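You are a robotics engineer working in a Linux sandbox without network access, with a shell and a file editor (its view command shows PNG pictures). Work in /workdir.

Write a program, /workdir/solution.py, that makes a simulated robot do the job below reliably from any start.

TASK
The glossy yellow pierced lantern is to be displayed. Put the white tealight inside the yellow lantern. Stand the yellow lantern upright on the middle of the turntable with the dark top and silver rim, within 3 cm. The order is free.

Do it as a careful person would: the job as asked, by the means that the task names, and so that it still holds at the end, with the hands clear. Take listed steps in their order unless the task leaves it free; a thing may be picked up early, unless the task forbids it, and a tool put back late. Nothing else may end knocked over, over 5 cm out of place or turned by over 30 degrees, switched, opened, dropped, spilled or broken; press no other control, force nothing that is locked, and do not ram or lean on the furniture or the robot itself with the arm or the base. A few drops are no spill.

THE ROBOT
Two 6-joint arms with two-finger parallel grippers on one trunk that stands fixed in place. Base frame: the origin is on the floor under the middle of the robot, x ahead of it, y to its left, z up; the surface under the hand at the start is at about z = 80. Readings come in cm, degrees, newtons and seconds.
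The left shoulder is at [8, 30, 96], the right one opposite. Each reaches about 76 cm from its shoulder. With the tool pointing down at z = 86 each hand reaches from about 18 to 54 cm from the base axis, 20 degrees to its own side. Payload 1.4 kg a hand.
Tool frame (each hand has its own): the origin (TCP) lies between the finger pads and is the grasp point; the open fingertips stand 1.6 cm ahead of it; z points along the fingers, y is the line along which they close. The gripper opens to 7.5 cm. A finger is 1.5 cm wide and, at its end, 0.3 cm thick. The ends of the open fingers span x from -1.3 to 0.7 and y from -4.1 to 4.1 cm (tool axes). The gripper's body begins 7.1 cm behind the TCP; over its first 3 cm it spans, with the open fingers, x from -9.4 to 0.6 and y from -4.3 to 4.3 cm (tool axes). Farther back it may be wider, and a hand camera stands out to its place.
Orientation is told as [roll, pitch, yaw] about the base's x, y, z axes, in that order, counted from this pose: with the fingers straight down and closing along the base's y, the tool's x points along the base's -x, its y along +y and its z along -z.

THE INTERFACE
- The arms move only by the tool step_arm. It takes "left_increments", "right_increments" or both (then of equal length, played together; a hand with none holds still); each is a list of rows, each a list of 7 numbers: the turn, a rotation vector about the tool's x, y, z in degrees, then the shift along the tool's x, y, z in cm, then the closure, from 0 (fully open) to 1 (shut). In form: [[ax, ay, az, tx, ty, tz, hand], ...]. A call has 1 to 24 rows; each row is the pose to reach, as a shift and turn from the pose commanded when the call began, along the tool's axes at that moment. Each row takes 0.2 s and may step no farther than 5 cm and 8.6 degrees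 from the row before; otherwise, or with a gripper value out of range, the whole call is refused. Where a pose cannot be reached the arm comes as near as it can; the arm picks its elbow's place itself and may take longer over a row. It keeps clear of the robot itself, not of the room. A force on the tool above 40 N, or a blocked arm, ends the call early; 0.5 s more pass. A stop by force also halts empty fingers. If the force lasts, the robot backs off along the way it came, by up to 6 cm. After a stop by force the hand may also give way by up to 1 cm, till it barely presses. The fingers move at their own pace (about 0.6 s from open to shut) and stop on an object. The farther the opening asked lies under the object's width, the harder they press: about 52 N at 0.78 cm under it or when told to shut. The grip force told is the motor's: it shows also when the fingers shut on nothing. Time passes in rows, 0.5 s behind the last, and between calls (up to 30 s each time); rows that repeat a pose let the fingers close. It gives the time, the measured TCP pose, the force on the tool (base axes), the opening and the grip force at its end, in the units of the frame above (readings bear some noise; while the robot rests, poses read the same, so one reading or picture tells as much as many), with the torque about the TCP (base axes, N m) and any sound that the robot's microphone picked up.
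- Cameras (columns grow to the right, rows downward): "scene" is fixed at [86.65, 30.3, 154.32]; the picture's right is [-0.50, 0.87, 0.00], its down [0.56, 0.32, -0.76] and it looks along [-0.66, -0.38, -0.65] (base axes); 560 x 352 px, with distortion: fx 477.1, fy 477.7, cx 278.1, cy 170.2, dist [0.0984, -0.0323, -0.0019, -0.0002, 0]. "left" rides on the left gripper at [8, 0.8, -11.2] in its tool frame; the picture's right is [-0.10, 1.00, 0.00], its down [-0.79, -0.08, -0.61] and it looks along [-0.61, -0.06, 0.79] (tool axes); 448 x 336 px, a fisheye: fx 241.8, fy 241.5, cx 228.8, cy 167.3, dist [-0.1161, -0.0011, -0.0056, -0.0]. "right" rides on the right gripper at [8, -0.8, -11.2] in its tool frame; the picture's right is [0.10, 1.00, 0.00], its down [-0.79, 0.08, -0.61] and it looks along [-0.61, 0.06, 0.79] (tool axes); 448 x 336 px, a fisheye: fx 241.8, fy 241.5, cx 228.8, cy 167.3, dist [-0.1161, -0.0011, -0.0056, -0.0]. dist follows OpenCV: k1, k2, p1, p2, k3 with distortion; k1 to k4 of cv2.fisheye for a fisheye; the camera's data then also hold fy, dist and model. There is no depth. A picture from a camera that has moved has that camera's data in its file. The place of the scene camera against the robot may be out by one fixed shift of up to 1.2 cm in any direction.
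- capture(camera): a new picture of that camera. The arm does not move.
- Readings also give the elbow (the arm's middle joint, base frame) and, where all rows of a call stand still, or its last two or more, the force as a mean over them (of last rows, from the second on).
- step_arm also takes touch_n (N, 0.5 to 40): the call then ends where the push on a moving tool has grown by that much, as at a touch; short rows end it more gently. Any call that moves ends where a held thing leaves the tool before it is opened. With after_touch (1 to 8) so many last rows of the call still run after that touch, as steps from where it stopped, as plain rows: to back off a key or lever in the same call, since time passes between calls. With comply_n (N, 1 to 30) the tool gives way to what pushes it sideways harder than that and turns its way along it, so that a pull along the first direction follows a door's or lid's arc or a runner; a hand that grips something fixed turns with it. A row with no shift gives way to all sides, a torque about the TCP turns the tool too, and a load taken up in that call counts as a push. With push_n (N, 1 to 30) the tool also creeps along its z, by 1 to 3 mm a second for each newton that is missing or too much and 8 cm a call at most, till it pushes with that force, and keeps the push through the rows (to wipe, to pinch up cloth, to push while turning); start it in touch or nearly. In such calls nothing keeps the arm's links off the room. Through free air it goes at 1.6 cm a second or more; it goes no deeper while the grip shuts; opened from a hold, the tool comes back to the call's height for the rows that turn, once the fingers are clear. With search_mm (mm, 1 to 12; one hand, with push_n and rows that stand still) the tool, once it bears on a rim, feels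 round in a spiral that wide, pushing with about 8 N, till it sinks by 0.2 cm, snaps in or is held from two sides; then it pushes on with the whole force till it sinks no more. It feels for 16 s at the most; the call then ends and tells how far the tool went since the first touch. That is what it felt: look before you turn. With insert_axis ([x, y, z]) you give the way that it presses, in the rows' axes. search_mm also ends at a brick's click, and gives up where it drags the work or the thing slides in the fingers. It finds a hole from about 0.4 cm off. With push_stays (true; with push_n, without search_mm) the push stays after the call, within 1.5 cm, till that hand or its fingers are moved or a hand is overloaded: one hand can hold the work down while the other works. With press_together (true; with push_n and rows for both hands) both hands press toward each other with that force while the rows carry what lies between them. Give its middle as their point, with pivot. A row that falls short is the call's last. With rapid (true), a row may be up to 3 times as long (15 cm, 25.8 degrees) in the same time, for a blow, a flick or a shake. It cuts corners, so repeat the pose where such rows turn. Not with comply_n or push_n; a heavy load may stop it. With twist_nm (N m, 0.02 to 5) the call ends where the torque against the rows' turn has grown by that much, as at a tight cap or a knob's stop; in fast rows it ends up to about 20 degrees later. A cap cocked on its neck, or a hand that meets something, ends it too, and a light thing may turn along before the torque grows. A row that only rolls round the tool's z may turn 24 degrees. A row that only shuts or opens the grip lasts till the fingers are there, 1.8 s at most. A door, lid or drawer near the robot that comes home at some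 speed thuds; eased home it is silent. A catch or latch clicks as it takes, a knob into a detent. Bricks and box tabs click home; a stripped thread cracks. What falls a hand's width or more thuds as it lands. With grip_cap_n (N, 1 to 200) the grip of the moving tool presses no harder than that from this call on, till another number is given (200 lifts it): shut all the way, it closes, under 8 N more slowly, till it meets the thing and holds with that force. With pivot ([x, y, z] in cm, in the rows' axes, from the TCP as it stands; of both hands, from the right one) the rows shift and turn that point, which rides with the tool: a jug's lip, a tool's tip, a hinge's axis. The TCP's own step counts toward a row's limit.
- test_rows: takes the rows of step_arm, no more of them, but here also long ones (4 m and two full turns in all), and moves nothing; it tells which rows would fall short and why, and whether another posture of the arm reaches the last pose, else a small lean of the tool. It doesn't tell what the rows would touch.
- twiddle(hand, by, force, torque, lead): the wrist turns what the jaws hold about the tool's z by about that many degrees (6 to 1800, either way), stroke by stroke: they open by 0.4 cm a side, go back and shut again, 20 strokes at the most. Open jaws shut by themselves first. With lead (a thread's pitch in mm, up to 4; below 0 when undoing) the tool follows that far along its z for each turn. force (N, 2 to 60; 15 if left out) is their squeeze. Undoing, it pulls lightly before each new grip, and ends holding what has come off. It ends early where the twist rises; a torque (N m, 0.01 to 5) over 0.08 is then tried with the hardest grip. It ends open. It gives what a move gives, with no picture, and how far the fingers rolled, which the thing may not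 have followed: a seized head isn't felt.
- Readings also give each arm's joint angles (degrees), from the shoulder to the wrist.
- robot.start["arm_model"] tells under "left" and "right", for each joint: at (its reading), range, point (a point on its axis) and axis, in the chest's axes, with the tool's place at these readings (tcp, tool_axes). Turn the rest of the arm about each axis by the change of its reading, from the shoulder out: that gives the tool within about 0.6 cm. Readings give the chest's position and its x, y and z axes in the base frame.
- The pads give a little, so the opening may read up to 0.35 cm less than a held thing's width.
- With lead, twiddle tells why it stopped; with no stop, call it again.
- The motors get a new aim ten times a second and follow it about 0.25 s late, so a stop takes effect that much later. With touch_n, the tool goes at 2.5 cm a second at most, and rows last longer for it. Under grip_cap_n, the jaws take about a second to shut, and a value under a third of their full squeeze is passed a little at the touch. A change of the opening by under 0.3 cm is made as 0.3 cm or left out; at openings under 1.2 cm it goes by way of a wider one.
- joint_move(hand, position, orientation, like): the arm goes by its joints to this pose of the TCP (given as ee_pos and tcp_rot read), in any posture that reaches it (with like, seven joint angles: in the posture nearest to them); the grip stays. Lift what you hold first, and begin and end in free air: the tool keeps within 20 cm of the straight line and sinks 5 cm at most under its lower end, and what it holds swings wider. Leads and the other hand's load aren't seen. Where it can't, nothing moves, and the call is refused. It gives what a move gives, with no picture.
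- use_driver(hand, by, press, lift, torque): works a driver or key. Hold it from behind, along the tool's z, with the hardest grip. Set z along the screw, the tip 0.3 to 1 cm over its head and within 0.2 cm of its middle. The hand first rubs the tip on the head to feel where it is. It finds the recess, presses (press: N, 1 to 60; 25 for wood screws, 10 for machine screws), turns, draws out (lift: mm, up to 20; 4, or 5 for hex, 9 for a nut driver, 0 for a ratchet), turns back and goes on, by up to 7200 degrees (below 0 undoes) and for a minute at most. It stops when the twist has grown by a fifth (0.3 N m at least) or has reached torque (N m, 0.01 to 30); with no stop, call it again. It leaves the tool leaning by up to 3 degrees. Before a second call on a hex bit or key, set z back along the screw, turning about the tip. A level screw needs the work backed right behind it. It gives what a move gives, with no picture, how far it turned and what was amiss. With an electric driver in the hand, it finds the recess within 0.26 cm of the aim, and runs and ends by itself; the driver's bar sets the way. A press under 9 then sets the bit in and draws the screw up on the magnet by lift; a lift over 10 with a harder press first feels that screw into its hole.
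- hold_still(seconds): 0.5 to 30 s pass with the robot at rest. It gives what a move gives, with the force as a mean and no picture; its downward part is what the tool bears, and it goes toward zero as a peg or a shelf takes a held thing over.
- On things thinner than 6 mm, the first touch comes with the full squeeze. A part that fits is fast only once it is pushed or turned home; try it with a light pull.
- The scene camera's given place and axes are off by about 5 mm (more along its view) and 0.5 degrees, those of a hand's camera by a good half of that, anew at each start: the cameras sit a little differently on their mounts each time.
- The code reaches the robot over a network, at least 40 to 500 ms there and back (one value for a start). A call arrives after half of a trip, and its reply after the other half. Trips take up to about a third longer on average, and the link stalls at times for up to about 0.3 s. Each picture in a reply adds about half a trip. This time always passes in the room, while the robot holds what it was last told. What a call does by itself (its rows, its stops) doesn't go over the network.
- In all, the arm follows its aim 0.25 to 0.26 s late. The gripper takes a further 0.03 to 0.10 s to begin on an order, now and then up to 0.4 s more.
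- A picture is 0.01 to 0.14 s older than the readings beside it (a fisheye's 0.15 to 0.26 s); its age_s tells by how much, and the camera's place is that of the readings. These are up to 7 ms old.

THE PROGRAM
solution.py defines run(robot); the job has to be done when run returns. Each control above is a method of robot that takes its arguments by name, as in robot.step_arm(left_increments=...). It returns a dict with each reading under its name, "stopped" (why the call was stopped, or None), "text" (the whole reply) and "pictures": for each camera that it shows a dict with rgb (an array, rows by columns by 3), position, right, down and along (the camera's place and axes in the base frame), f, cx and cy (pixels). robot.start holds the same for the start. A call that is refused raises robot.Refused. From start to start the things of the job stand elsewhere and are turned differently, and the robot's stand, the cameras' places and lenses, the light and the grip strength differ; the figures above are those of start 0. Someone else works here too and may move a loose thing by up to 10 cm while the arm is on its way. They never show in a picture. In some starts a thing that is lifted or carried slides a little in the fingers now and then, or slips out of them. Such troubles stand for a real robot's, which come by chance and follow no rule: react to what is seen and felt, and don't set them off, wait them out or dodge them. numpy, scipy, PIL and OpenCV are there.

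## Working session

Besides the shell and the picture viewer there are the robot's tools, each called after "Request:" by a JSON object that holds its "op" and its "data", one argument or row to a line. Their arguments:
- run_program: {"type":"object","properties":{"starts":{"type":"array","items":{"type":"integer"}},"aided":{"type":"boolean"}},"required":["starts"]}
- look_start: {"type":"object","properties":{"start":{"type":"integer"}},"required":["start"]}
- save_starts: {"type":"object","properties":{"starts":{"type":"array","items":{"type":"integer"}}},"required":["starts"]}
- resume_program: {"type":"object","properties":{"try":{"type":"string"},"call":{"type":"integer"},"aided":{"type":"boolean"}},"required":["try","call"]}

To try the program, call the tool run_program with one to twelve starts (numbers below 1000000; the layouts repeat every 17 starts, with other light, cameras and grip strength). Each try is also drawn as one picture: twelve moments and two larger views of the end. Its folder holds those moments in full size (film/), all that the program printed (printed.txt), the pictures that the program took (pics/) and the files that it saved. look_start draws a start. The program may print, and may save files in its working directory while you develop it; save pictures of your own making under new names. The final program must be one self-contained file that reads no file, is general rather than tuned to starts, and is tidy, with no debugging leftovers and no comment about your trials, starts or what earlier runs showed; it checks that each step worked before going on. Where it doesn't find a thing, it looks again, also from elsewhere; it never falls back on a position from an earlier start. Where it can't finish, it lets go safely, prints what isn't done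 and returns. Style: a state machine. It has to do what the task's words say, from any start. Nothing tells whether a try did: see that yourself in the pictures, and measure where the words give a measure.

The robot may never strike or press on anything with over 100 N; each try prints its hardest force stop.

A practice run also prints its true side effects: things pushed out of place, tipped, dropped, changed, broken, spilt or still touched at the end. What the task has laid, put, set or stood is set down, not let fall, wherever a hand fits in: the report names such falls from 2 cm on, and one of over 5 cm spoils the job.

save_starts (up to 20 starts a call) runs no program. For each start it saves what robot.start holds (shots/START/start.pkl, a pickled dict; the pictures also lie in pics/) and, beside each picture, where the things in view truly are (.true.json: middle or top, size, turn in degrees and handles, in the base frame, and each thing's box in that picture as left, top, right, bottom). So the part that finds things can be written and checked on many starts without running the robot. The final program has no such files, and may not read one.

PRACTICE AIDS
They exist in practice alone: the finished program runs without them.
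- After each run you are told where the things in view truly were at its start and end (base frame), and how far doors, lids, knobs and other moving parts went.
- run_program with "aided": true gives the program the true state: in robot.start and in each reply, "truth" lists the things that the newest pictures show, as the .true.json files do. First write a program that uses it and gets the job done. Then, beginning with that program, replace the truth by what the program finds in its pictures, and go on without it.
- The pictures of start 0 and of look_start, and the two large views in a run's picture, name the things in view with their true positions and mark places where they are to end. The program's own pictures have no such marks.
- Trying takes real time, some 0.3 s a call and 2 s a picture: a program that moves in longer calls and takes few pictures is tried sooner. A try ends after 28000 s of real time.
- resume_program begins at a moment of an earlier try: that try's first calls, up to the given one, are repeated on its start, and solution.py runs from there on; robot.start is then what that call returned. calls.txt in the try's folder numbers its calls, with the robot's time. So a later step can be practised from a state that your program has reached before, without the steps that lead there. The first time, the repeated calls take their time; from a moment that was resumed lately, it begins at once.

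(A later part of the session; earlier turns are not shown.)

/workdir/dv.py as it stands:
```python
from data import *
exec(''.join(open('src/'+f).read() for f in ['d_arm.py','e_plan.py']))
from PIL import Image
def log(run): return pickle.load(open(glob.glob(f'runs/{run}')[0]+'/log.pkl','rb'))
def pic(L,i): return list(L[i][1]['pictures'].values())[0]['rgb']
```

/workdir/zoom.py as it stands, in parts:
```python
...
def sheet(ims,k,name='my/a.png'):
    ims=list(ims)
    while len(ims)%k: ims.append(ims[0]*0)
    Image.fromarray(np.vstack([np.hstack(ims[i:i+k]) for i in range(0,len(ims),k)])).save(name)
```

```bash
cd /workdir && cp solution.py old/sol_008.py && for s in 3 0 1 8; do echo "--- $s"; grep -E "in_hand|pale|EXC|out of reach|grip_cap" runs/008_start$s/dev.txt | cut -c1-200; done; awk '/== PUT_LANTERN/{c++} c==1' runs/008_start3/dev.txt | grep -vE "miss|saw" | head -28 | cut -c1-200
```

```text
--- 3
17 r 5 [0. 0. 0. 1.] {'grip_cap_n': 15.0} -> [47.44, -28.26, 82.97] [-0.9, -21.1, 1.4] F [-1.6, 0.2, 2.6] w 3.67 12.8   t 23.7 tea[47.9, -28.4, 80.9]/0 lan[46.1, -11.1, 84.5]/0
== pale [13.16 27.88]
47 l 5 [0. 0. 0. 1.] {'grip_cap_n': 45.0} -> [43.24, -15.7, 86.68] [-2.7, -47.1, -59.6] F [-3.3, 1.8, 1.3] w 1.22 50.0   t 66.5 tea[47.8, -11.1, 81.6]/2 lan[46.5, -11.6, 84.6]/2
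== in_hand  [4.73 4.8  3.05] mid [ 45.8  -11.63  84.23] lean [-0. -0.]
== in_hand  [4.74 4.78 3.36] mid [ 45.39 -11.45  84.28] lean [ 1.26 -1.46]
== in_hand  [4.73 4.8  3.38] mid [ 45.78 -11.61  99.93] lean [0.12 0.19]
== in_hand  [4.49 4.94 3.65] mid [51.65 14.48 98.95] lean [1.37 0.35]
--- 0
16 r 5 [0. 0. 0. 1.] {'grip_cap_n': 15.0} -> [32.18, -30.45, 82.22] [-1.3, -18.6, 3.5] F [-0.8, 0.1, 0.9] w 3.66 13.3   t 24.2 tea[32.7, -30.3, 80.9]/0 lan[35.5, -14.4, 84.5]/0
== pale [12.78 27.88]
47 l 5 [0. 0. 0. 1.] {'grip_cap_n': 45.0} -> [30.33, -18.24, 86.69] [-8.2, -36.8, -62.3] F [-3.4, 3.6, 0.4] w 0.93 41.6   t 72.8 tea[36.3, -14.3, 81.7]/3 lan[35.5, -14.8, 84.6]/3
== in_hand  [3.31 5.18 3.86] mid [ 34.78 -16.06  84.59] lean [-0.  0.]
== in_hand  [3.33 5.2  3.91] mid [ 34.71 -15.87  85.07] lean [ 0.49 -0.76]
== in_hand  [3.38 5.29 4.64] mid [ 35.   -16.43  99.11] lean [ 0.45 -0.33]
== in_hand  [3.43 5.19 4.51] mid [46.57  9.54 99.05] lean [1.44 0.54]
== pale [ 2.92 10.51]
--- 1
16 r 5 [0. 0. 0. 1.] {'grip_cap_n': 15.0} -> [43.45, -18.02, 81.83] [-2.1, -30.9, 20.5] F [-1.3, -0.1, 0.4] w 3.67 14.2   t 21.2 tea[44.3, -17.6, 80.9]/0 lan[57.5, -11.7, 84.5]/0
== pale [ 8.64 10.26]
49 r 5 [0. 0. 0. 1.] {'grip_cap_n': 45.0} -> [57.12, -6.88, 84.59] [2.7, -34.1, 19.6] F [2.3, 0.5, 0.6] w 1.15 46.2   t 74.9 tea[60.1, -10.7, 82.3]/34 lan[57.8, -11.4, 84.5]/1
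== in_hand  [ 3.22 -4.65  3.05] mid [ 57.17 -11.79  84.93] lean [ 0. -0.]
== in_hand  [ 3.23 -4.65  3.06] mid [ 57.14 -11.7   85.63] lean [ 0.46 -0.1 ]
== in_hand  [ 3.24 -4.63  3.04] mid [46.05 -8.94 85.46] lean [0.11 0.43]
84 l 5 [0. 0. 0. 1.] {'grip_cap_n': 45.0} -> [45.09, -13.3, 86.01] [-6.7, -46.3, -40.0] F [-4.2, 4.1, 0.2] w 1.36 44.2   t 116.2 tea[49.0, -9.0, 81.5]/1 lan[47.3, -8.6, 84.5]/1
== in_hand  [4.57 4.67 2.61] mid [46.38 -8.49 84.59] lean [-0.  0.]
== in_hand  [4.58 4.65 2.61] mid [46.03 -8.24 84.84] lean [ 1.33 -0.75]
== in_hand  [4.61 4.67 2.6 ] mid [ 45.9   -8.15 100.35] lean [-0.13  0.47]
== in_hand  [4.66 4.6  2.56] mid [ 56.15  14.27 100.48] lean [-0.14  1.16]
--- 8
22 r 5 [0. 0. 0. 1.] {'grip_cap_n': 45.0} -> [58.53, -0.93, 87.34] [-2.0, -42.8, 15.4] F [-3.2, -2.5, 0.0] w 1.04 41.1   t 31.5 tea[43.4, -15.2, 80.8]/0 lan[57.0, 2.2, 84.5]/0
== in_hand  [4.35 4.88 3.95] mid [56.11  2.6  84.53] lean [0. 0.]
== in_hand  [4.36 4.89 4.  ] mid [56.14  2.62 85.42] lean [0.17 0.12]
== in_hand  [4.34 4.87 3.95] mid [47.22 -3.05 85.09] lean [0.3  0.68]
58 r 5 [0. 0. 0. 1.] {'grip_cap_n': 15.0} -> [42.57, -14.56, 82.98] [1.0, -26.5, 17.2] F [-2.3, -1.4, 1.5] w 3.66 14.1   t 74.2 tea[43.3, -15.1, 80.9]/0 lan[48.1, -3.0, 84.5]/0
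== pale [13.52 22.34]
90 l 5 [0. 0. 0. 1.] {'grip_cap_n': 45.0} -> [46.6, -6.94, 84.73] [-3.7, -39.6, -37.6] F [0.9, -1.6, 2.7] w 1.21 42.9   t 117.6 tea[49.1, -2.6, 81.5]/1 lan[48.1, -3.1, 84.5]/1
== in_hand  [4.21 4.73 2.76] mid [47.06 -2.51 84.77] lean [-0. -0.]
== in_hand  [4.19 4.74 2.81] mid [46.58 -2.02 85.02] lean [ 1.96 -1.39]
== in_hand  [4.82 5.26 5.79] mid [48.01 -2.92 97.57] lean [-0.3   0.43]
== in_hand  [4.87 5.23 5.7 ] mid [ 55.15  19.79 100.49] lean [-0.19  1.08]
== PUT_LANTERN
48 capture left log 48 tea[47.8, -11.1, 81.6]/2 lan[46.5, -11.6, 84.6]/2
== in_hand  [4.73 4.8  3.05] mid [ 45.8  -11.63  84.23] lean [-0. -0.]
49 l 2 [-0.81 -0.04 -0.75  1.  ]  -> [43.19, -15.56, 86.87] [-2.7, -46.6, -59.6] F [-2.7, 2.0, -1.4] w 1.18 50.3   t 67.8 tea[47.7, -11.1, 81.6]/2 lan[46.5, -11.6, 84.6]/2
50 l 2 [-0.76 -0.05 -0.52  1.  ]  -> [42.95, -15.23, 86.87] [-3.2, -45.1, -59.2] F [-1.9, 1.2, -4.1] w 1.18 49.8   t 68.8 tea[47.3, -10.7, 81.5]/1 lan[46.1, -11.2, 84.6]/1
51 l 2 [-1.03 -0.01 -0.25  1.  ]  -> [42.8, -15.38, 86.91] [-3.2, -45.2, -59.4] F [0.6, 0.2, 0.2] w 1.15 50.3   t 69.9 tea[47.3, -10.7, 81.5]/2 lan[46.2, -11.2, 84.6]/2
52 capture left log 52 tea[47.3, -10.8, 81.5]/2 lan[46.2, -11.2, 84.6]/2
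== in_hand  [4.74 4.78 3.36] mid [ 45.39 -11.45  84.28] lean [ 1.26 -1.46]
53 l 11 [-11.38  -0.36 -10.9    1.  ]  -> [42.98, -15.0, 103.42] [-3.0, -48.1, -59.1] F [-10.3, 10.9, -8.8] w 1.15 49.4   t 73.2 tea[47.4, -11.0, 98.0]/4 lan[46.1, -11.3, 101.1]/4
54 l 1 [ 0.21 -0.05  0.89  1.  ]  -> [43.14, -15.47, 102.62] [-3.0, -47.2, -59.2] F [-6.2, 7.0, -6.1] w 1.15 50.0   t 74.0 tea[47.7, -11.2, 97.2]/3 lan[46.4, -11.6, 100.3]/3
55 capture left log 55 tea[47.7, -11.2, 97.2]/3 lan[46.4, -11.6, 100.3]/3
== in_hand  [4.73 4.8  3.38] mid [ 45.78 -11.61  99.93] lean [0.12 0.19]
56 l 18 [ 12.06  20.28 -14.18   1.  ]  -> [51.88, 9.83, 101.69] [-3.8, -45.9, -17.5] F [-0.4, -0.3, -2.0] w 1.05 49.8   t 78.5 tea[53.2, 15.6, 96.7]/6 lan[52.4, 14.5, 99.7]/6
57 capture left log 57 tea[53.2, 15.6, 96.7]/6 lan[52.4, 14.5, 99.7]/6
58 capture left log 58 tea[53.2, 15.6, 96.7]/6 lan[52.4, 14.5, 99.7]/6
== in_hand  [4.49 4.94 3.65] mid [51.65 14.48 98.95] lean [1.37 0.35]
59 l 2 [ 0.43  0.34 -0.67  1.  ]  -> [51.25, 10.5, 101.71] [-3.2, -46.8, -17.1] F [6.0, -2.2, 0.1] w 1.05 49.6   t 80.1 tea[52.5, 16.2, 96.7]/7 lan[51.7, 15.1, 99.7]/7
60 l 3 [ 0.61 -0.03  0.64  1.  ]  -> [51.31, 10.46, 100.88] [-2.9, -47.3, -17.1] F [7.4, -3.4, 0.3] w 1.05 49.8   t 81.3 tea[52.7, 16.3, 95.9]/7 lan[51.8, 15.2, 98.9]/7
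61 l 2 [ 0.28 -0.03  0.22  1.  ]  -> [51.31, 10.48, 100.61] [-2.7, -47.2, -17.5] F [-0.7, 1.2, -3.1] w 1.05 50.2   t 82.4 tea[52.7, 16.3, 95.7]/7 lan[51.8, 15.2, 98.6]/7
62 l 2 [ 0.27 -0.05  0.23  1.  ]  -> [51.3, 10.48, 100.48] [-2.7, -47.3, -17.5] F [3.4, -1.3, 0.5] w 1.05 50.3   t 83.4 tea[52.7, 16.3, 95.5]/7 lan[51.8, 15.2, 98.5]/7
63 l 2 [ 0.27 -0.05  0.24  1.  ]  -> [51.26, 10.45, 100.2] [-2.7, -47.3, -17.5] F [3.4, -0.2, 0.6] w 1.05 50.2   t 84.5 tea[52.7, 16.4, 95.2]/7 lan[51.8, 15.2, 98.2]/7
64 l 2 [ 0.25 -0.01  0.25  1.  ]  -> [51.26, 10.5, 99.88] [-2.7, -47.2, -17.5] F [-5.9, 2.6, -4.8] w 1.05 49.9   t 85.5 tea[52.6, 16.4, 95.0]/7 lan[51.8, 15.3, 97.9]/7
65 l 2 [ 0.23 -0.06  0.27  1.  ]  -> [51.31, 10.49, 99.93] [-2.7, -47.3, -17.5] F [1.7, -0.8, -0.6] w 1.05 50.1   t 86.6 tea[52.7, 16.4, 95.0]/7 lan[51.8, 15.2, 98.0]/7
66 l 2 [ 0.27 -0.06  0.23  1.  ]  -> [51.21, 10.38, 99.5] [-2.7, -47.3, -17.6] F [2.1, -1.4, -0.6] w 1.05 49.8   t 87.6 tea[52.6, 16.4, 94.6]/7 lan[51.8, 15.3, 97.6]/7
67 l 2 [0.23 0.07 0.27 1.  ]  -> [51.3, 10.37, 99.45] [-2.7, -47.6, -17.6] F [1.1, 0.7, 0.4] w 1.05 50.1   t 88.7 tea[52.7, 16.3, 94.6]/7 lan[51.9, 15.2, 97.5]/7
68 l 2 [0.29 0.05 0.21 1.  ]  -> [51.34, 10.44, 99.27] [-2.7, -47.4, -17.5] F [-5.0, 3.1, -1.8] w 1.05 50.1   t 89.7 tea[52.7, 16.3, 94.4]/7 lan[51.9, 15.2, 97.4]/7
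69 l 2 [ 0.3  -0.03  0.2   1.  ]  -> [51.35, 10.37, 99.28] [-2.7, -47.5, -17.5] F [0.0, 0.0, 1.5] w 1.05 50.0   t 90.8 tea[52.8, 16.3, 94.4]/7 lan[51.9, 15.2, 97.4]/7
70 l 2 [0.32 0.04 0.17 1.  ]  -> [51.39, 10.4, 99.26] [-2.6, -47.5, -17.6] F [-0.9, 0.0, 2.1] w 1.05 49.8   t 91.9 tea[52.8, 16.3, 94.4]/7 lan[52.0, 15.2, 97.4]/7
```

```bash
cd /workdir && awk '/== TAKE_TEALIGHT/{c++} /== SURVEY/{if(c)exit} c==1' runs/008_start0/dev.txt | cut -c1-190
```

```text
== TAKE_TEALIGHT
8 r 7 [ 4.34 -0.42 12.02  0.  ]  -> [32.33, -30.23, 93.6] [-0.9, -19.0, 4.0] F [-0.1, -1.3, 2.7] w 7.51 0.2   t 11.7 tea[32.7, -30.3, 80.8]/0 lan[35.5, -14.4, 84.5]/0
     miss [-0.23  0.19  0.38] [-0.63 -0.46 -0.39]
9 r 1 [-0.08 -0.19  0.43  0.  ]  -> [32.55, -30.32, 93.06] [-1.2, -18.4, 3.4] F [-0.3, 0.3, 1.7] w 7.51 0.0   t 12.7 tea[32.7, -30.3, 80.8]/0 lan[35.5, -14.4, 84.5]/0
     miss [-0.01  0.09 -0.16] [-0.09  0.12  0.15]
10 capture right log 10 tea[32.7, -30.3, 80.8]/0 lan[35.5, -14.4, 84.5]/0
     saw tealight [ 33.19 -30.2   80.06] 1.00/1.00; err [-0.08 -1.41  3.95 -0.54  0.12  0.05]
11 r 5 [2.28 0.11 6.28 0.  ]  -> [32.49, -30.49, 86.51] [-1.5, -18.7, 3.3] F [0.6, 0.4, 2.8] w 7.51 0.1   t 14.9 tea[32.7, -30.3, 80.8]/0 lan[35.5, -14.4, 84.5]/0
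     miss [ 0.12 -0.14  0.13] [ 0.13 -0.16  0.29]
12 capture right log 12 tea[32.7, -30.3, 80.8]/0 lan[35.5, -14.4, 84.5]/0
     saw tealight [ 33.15 -30.19  80.07] 0.94/1.00; err [-0.08 -1.31  3.96 -0.62  0.18  0.1 ]
13 r 4 [0.89 0.15 1.9  0.  ]  -> [32.18, -30.41, 84.43] [-1.6, -18.5, 3.7] F [0.1, -0.2, 2.8] w 7.51 0.1   t 16.9 tea[32.7, -30.3, 80.8]/0 lan[35.5, -14.4, 84.5]/0
     miss [-0.07 -0.01  0.  ] [ 0.12  0.13 -0.08]
14 r 4 [0.32 0.04 1.17 0.  ]  -> [32.19, -30.38, 83.23] [-1.6, -18.5, 3.7] F [-0.1, -0.7, 2.0] w 7.51 0.1   t 18.5 tea[32.7, -30.3, 80.8]/0 lan[35.5, -14.4, 84.5]/0
     miss [-0.06  0.02  0.  ] [ 0.12  0.13 -0.08]
15 r 3 [ 0.2  -0.    0.78  0.  ]  -> [32.3, -30.42, 82.4] [-1.6, -18.8, 3.6] F [-1.5, -0.1, 2.1] w 7.51 0.0   t 19.9 tea[32.7, -30.3, 80.8]/0 lan[35.5, -14.4, 84.5]/0
     miss [ 0.05 -0.02 -0.02] [ 0.13 -0.17  0.02]
16 r 5 [0. 0. 0. 1.] {'grip_cap_n': 15.0} -> [32.18, -30.45, 82.22] [-1.3, -18.6, 3.5] F [-0.8, 0.1, 0.9] w 3.66 13.3   t 24.2 tea[32.7, -30.3, 80.9]/0 lan[35.5, -14.4, 84.5]/0
17 r 5 [-0.8  -0.05 -2.37  1.  ]  -> [31.91, -30.39, 84.18] [-1.2, -17.7, 3.6] F [0.2, -0.8, -2.0] w 3.66 12.9   t 26.0 tea[32.4, -30.3, 82.8]/1 lan[35.5, -14.4, 84.5]/0
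     miss [-0.27  0.06 -0.55] [-0.07  0.9  -0.11]
== PUT_TEALIGHT
18 r 21 [-7.99 15.13 -9.93  1.  ]  -> [35.72, -14.87, 96.58] [-1.9, -19.5, 31.4] F [-1.1, -0.8, 1.1] w 3.66 12.1   t 31.0 tea[36.0, -14.5, 95.1]/1 lan[35.5, -14.4, 84.5]/0
     miss [ 0.09 -0.08  0.82] [ 0.49 -0.89  0.32]
19 r 1 [0.31 0.14 0.75 1.  ]  -> [35.67, -14.75, 95.66] [-1.5, -18.8, 31.9] F [2.4, -0.2, 0.6] w 3.66 12.3   t 31.9 tea[36.0, -14.4, 94.1]/1 lan[35.5, -14.4, 84.5]/0
     miss [ 0.04  0.05 -0.11] [-0.03 -0.17 -0.16]
20 capture right log 20 tea[36.0, -14.4, 94.1]/1 lan[35.5, -14.4, 84.5]/0
     saw lantern [ 35.6  -14.19  79.96] 0.86/1.00; err [ 0.08 -0.78  4.1  -0.07  0.26 -0.1 ]
21 r 3 [0.92 0.33 3.81 1.  ]  -> [35.82, -14.38, 91.89] [-1.5, -18.9, 32.2] F [0.3, -0.8, 2.1] w 3.66 12.6   t 33.7 tea[36.1, -14.1, 90.4]/1 lan[35.5, -14.4, 84.5]/0
     miss [-0.03 -0.02  0.14] [ 0.03  0.26 -0.31]
22 capture right log 22 tea[36.1, -14.1, 90.4]/1 lan[35.5, -14.4, 84.5]/0
     saw lantern [ 35.58 -14.2   79.96] 0.76/0.90; err [-0.03 -0.64  4.1  -0.07  0.21 -0.08]
23 r 7 [1.33 0.15 3.9  1.  ]  -> [35.92, -14.35, 87.59] [-1.5, -19.5, 32.2] F [-0.4, -0.7, 2.2] w 3.66 11.7   t 36.3 tea[36.2, -14.0, 85.8]/1 lan[35.5, -14.4, 84.5]/0
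     miss [ 0.12 -0.02 -0.17] [-0.12 -0.19 -0.29]
24 r 3 [0.43 0.1  0.93 1.  ]  -> [35.83, -14.3, 86.74] [-1.5, -19.3, 31.8] F [0.4, -0.9, 1.6] w 3.66 11.4   t 37.7 tea[36.1, -14.0, 84.9]/1 lan[35.5, -14.4, 84.5]/0
     miss [0.03 0.03 0.18] [0.03 0.01 0.09]
25 r 4 [0.36 0.01 0.91 1.  ]  -> [35.78, -14.28, 85.76] [-1.4, -19.3, 31.8] F [0.7, -0.7, 1.9] w 3.66 12.1   t 39.3 tea[36.1, -14.0, 83.9]/1 lan[35.5, -14.4, 84.5]/0
     miss [-0.02  0.05 -0.  ] [-0.07  0.01  0.09]
26 r 3 [0.   0.   0.   0.45]  -> [35.73, -14.29, 85.67] [-1.4, -19.2, 31.8] F [-0.2, -0.9, 1.2] w 4.14 0.1   t 40.8 tea[36.2, -13.7, 81.4]/0 lan[35.5, -14.4, 84.5]/0
27 r 3 [0.   0.   0.   0.71]  -> [35.72, -14.29, 85.66] [-1.4, -19.2, 31.8] F [-1.9, -1.6, 0.9] w 2.18 0.0   t 43.2 tea[36.2, -13.7, 81.4]/0 lan[35.5, -14.4, 84.5]/0
28 r 10 [-1.97 -0.14 -5.66  0.71]  -> [35.45, -14.51, 90.7] [-1.3, -18.0, 31.8] F [-0.4, -0.9, -3.6] w 2.18 0.1   t 46.0 tea[36.2, -13.7, 81.4]/0 lan[35.5, -14.4, 84.5]/0
     miss [-0.27 -0.22 -0.96] [-0.01  1.2  -0.03]
== CHECK_TEALIGHT
29 r 5 [-2.77  0.89 -5.97  0.71]  -> [35.64, -13.12, 97.93] [-1.1, -16.8, 32.6] F [-3.1, -1.9, -1.2] w 2.18 0.1   t 47.8 tea[36.2, -13.7, 81.4]/0 lan[35.5, -14.4, 84.5]/0
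     miss [0.06 0.1  0.72] [-0.26 -1.47 -0.21]
30 r 1 [ 0.31 -0.04  0.66  0.71]  -> [35.58, -13.21, 97.21] [-1.3, -15.0, 32.4] F [-0.5, -0.8, 0.3] w 2.18 0.1   t 48.8 tea[36.2, -13.7, 81.4]/0 lan[35.5, -14.4, 84.5]/0
     miss [-0.    0.01 -0.  ] [ 0.13  0.31 -0.05]
31 capture right log 31 tea[36.2, -13.7, 81.4]/0 lan[35.5, -14.4, 84.5]/0
     saw lantern [ 35.57 -14.2   79.96] 0.98/1.00; err [-0.09 -0.74  4.11 -0.08  0.27 -0.1 ]
== pale [12.78 27.88]
```

```bash
cd /workdir && awk '/== PUT_LANTERN/{c++} c==2' runs/008_start8/dev.txt | grep -vE "miss|saw" | head -14 | cut -c1-190; awk '/== PUT_LANTERN/{c++} c==1' runs/008_start0/dev.txt | grep -vE "miss|saw" | head -13 | cut -c1-190; cat > /tmp/m.py <<'E'
import sys; sys.path.insert(0,'/workdir')
from dv import *
L=log('008_start8'); k=[i for i,l in enumerate(L) if l[0]=='cap left' and i>90]; print(k)
L0=log('008_start0'); k0=[i for i,l in enumerate(L0) if l[0]=='cap left' and i>47]
L1=log('008_start1'); k1=[i for i,l in enumerate(L1) if l[0]=='cap right' and 25<i<52]
sheet([pic(L,i) for i in k[1:4]]+[pic(L0,k0[2]),pic(L1,k1[0]),pic(L1,k1[-1])],3)
E
python3 /tmp/m.py
```

```text
== PUT_LANTERN
91 capture left log 91 tea[49.1, -2.6, 81.5]/1 lan[48.1, -3.1, 84.5]/1
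== in_hand  [4.21 4.73 2.76] mid [47.06 -2.51 84.77] lean [-0. -0.]
92 l 2 [-0.7  -0.05 -0.85  1.  ]  -> [46.57, -6.98, 84.79] [-3.8, -39.6, -37.7] F [2.9, -2.5, -2.2] w 1.21 42.9   t 118.8 tea[49.1, -2.6, 81.5]/1 lan[48.1, -3.1, 84.5]/1
93 l 2 [-0.66 -0.   -0.8   1.  ]  -> [46.2, -6.55, 84.78] [-3.6, -37.9, -37.7] F [-3.3, 3.4, -3.4] w 1.19 42.4   t 119.7 tea[48.6, -2.1, 81.5]/1 lan[47.7, -2.7, 84.5]/1
94 l 2 [-1.08 -0.09 -0.48  1.  ]  -> [46.1, -6.43, 84.91] [-3.8, -37.2, -37.3] F [-4.6, 4.1, -4.6] w 1.19 42.6   t 120.7 tea[48.4, -2.0, 81.6]/2 lan[47.5, -2.6, 84.6]/2
95 capture left log 95 tea[48.4, -2.0, 81.6]/2 lan[47.5, -2.6, 84.6]/2
== in_hand  [4.19 4.74 2.81] mid [46.58 -2.02 85.02] lean [ 1.96 -1.39]
96 l 10 [ -9.64  -0.88 -11.57   1.  ]  -> [46.19, -6.66, 100.3] [-3.9, -40.1, -37.5] F [-4.5, 6.1, -5.8] w 0.73 44.6   t 123.5 tea[50.1, -3.1, 94.3]/4 lan[49.1, -3.5, 97.3]/4
97 capture left log 97 tea[50.1, -3.1, 94.4]/4 lan[49.0, -3.5, 97.3]/4
== in_hand  [4.82 5.26 5.79] mid [48.01 -2.92 97.57] lean [-0.3   0.43]
98 l 16 [ 3.83 22.67 -7.93  1.  ]  -> [54.39, 15.74, 103.23] [-4.9, -40.2, -23.0] F [-8.9, 1.1, -7.6] w 0.73 44.8   t 127.4 tea[57.3, 20.3, 97.4]/4 lan[56.4, 19.7, 100.4]/4
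99 capture left log 99 tea[57.3, 20.3, 97.4]/4 lan[56.4, 19.7, 100.4]/4
100 capture left log 100 tea[57.3, 20.3, 97.4]/4 lan[56.4, 19.7, 100.4]/4
== PUT_LANTERN
48 capture left log 48 tea[36.3, -14.3, 81.7]/3 lan[35.5, -14.8, 84.6]/3
== in_hand  [3.31 5.18 3.86] mid [ 34.78 -16.06  84.59] lean [-0.  0.]
49 l 2 [-0.66 -0.13 -0.87  1.  ]  -> [30.06, -17.84, 86.75] [-8.2, -35.3, -62.3] F [-3.6, 6.1, -2.1] w 0.93 41.8   t 74.4 tea[36.0, -13.8, 81.7]/3 lan[35.2, -14.3, 84.6]/3
50 l 2 [-0.99 -0.03 -0.57  1.  ]  -> [30.2, -17.89, 87.08] [-8.3, -35.4, -62.2] F [-3.1, 4.7, -3.0] w 0.93 41.6   t 75.5 tea[36.0, -13.9, 81.9]/3 lan[35.3, -14.4, 84.9]/3
51 l 2 [-0.71 -0.1  -0.35  1.  ]  -> [30.26, -18.07, 87.23] [-8.3, -35.9, -62.3] F [-0.7, 0.8, -3.9] w 0.93 41.6   t 76.7 tea[36.1, -14.0, 82.0]/3 lan[35.3, -14.6, 85.0]/3
52 capture left log 52 tea[36.1, -14.0, 82.0]/3 lan[35.3, -14.6, 85.0]/3
== in_hand  [3.33 5.2  3.91] mid [ 34.71 -15.87  85.07] lean [ 0.49 -0.76]
53 l 10 [ -8.89  -1.76 -11.85   1.  ]  -> [30.1, -17.93, 103.45] [-7.9, -39.0, -62.4] F [1.4, -0.7, -2.1] w 0.81 42.1   t 80.0 tea[37.3, -14.5, 97.5]/5 lan[35.5, -15.1, 100.4]/5
54 l 1 [0.53 0.22 1.23 1.  ]  -> [30.4, -18.28, 101.92] [-8.5, -36.3, -62.0] F [0.1, -1.3, -2.1] w 0.81 41.5   t 81.0 tea[37.3, -14.7, 95.9]/3 lan[35.6, -15.4, 98.9]/3
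55 capture left log 55 tea[37.3, -14.7, 95.9]/3 lan[35.6, -15.4, 98.9]/3
== in_hand  [3.38 5.29 4.64] mid [ 35.   -16.43  99.11] lean [ 0.45 -0.33]
56 l 19 [ 10.95  22.46 -12.57   1.  ]  -> [44.68, 5.08, 101.83] [-9.4, -35.6, -18.1] F [7.1, -5.1, 0.0] w 0.81 41.4   t 86.0 tea[47.6, 11.7, 96.1]/3 lan[46.8, 10.1, 99.1]/3
[91, 95, 97, 99, 100, 114, 117]
```

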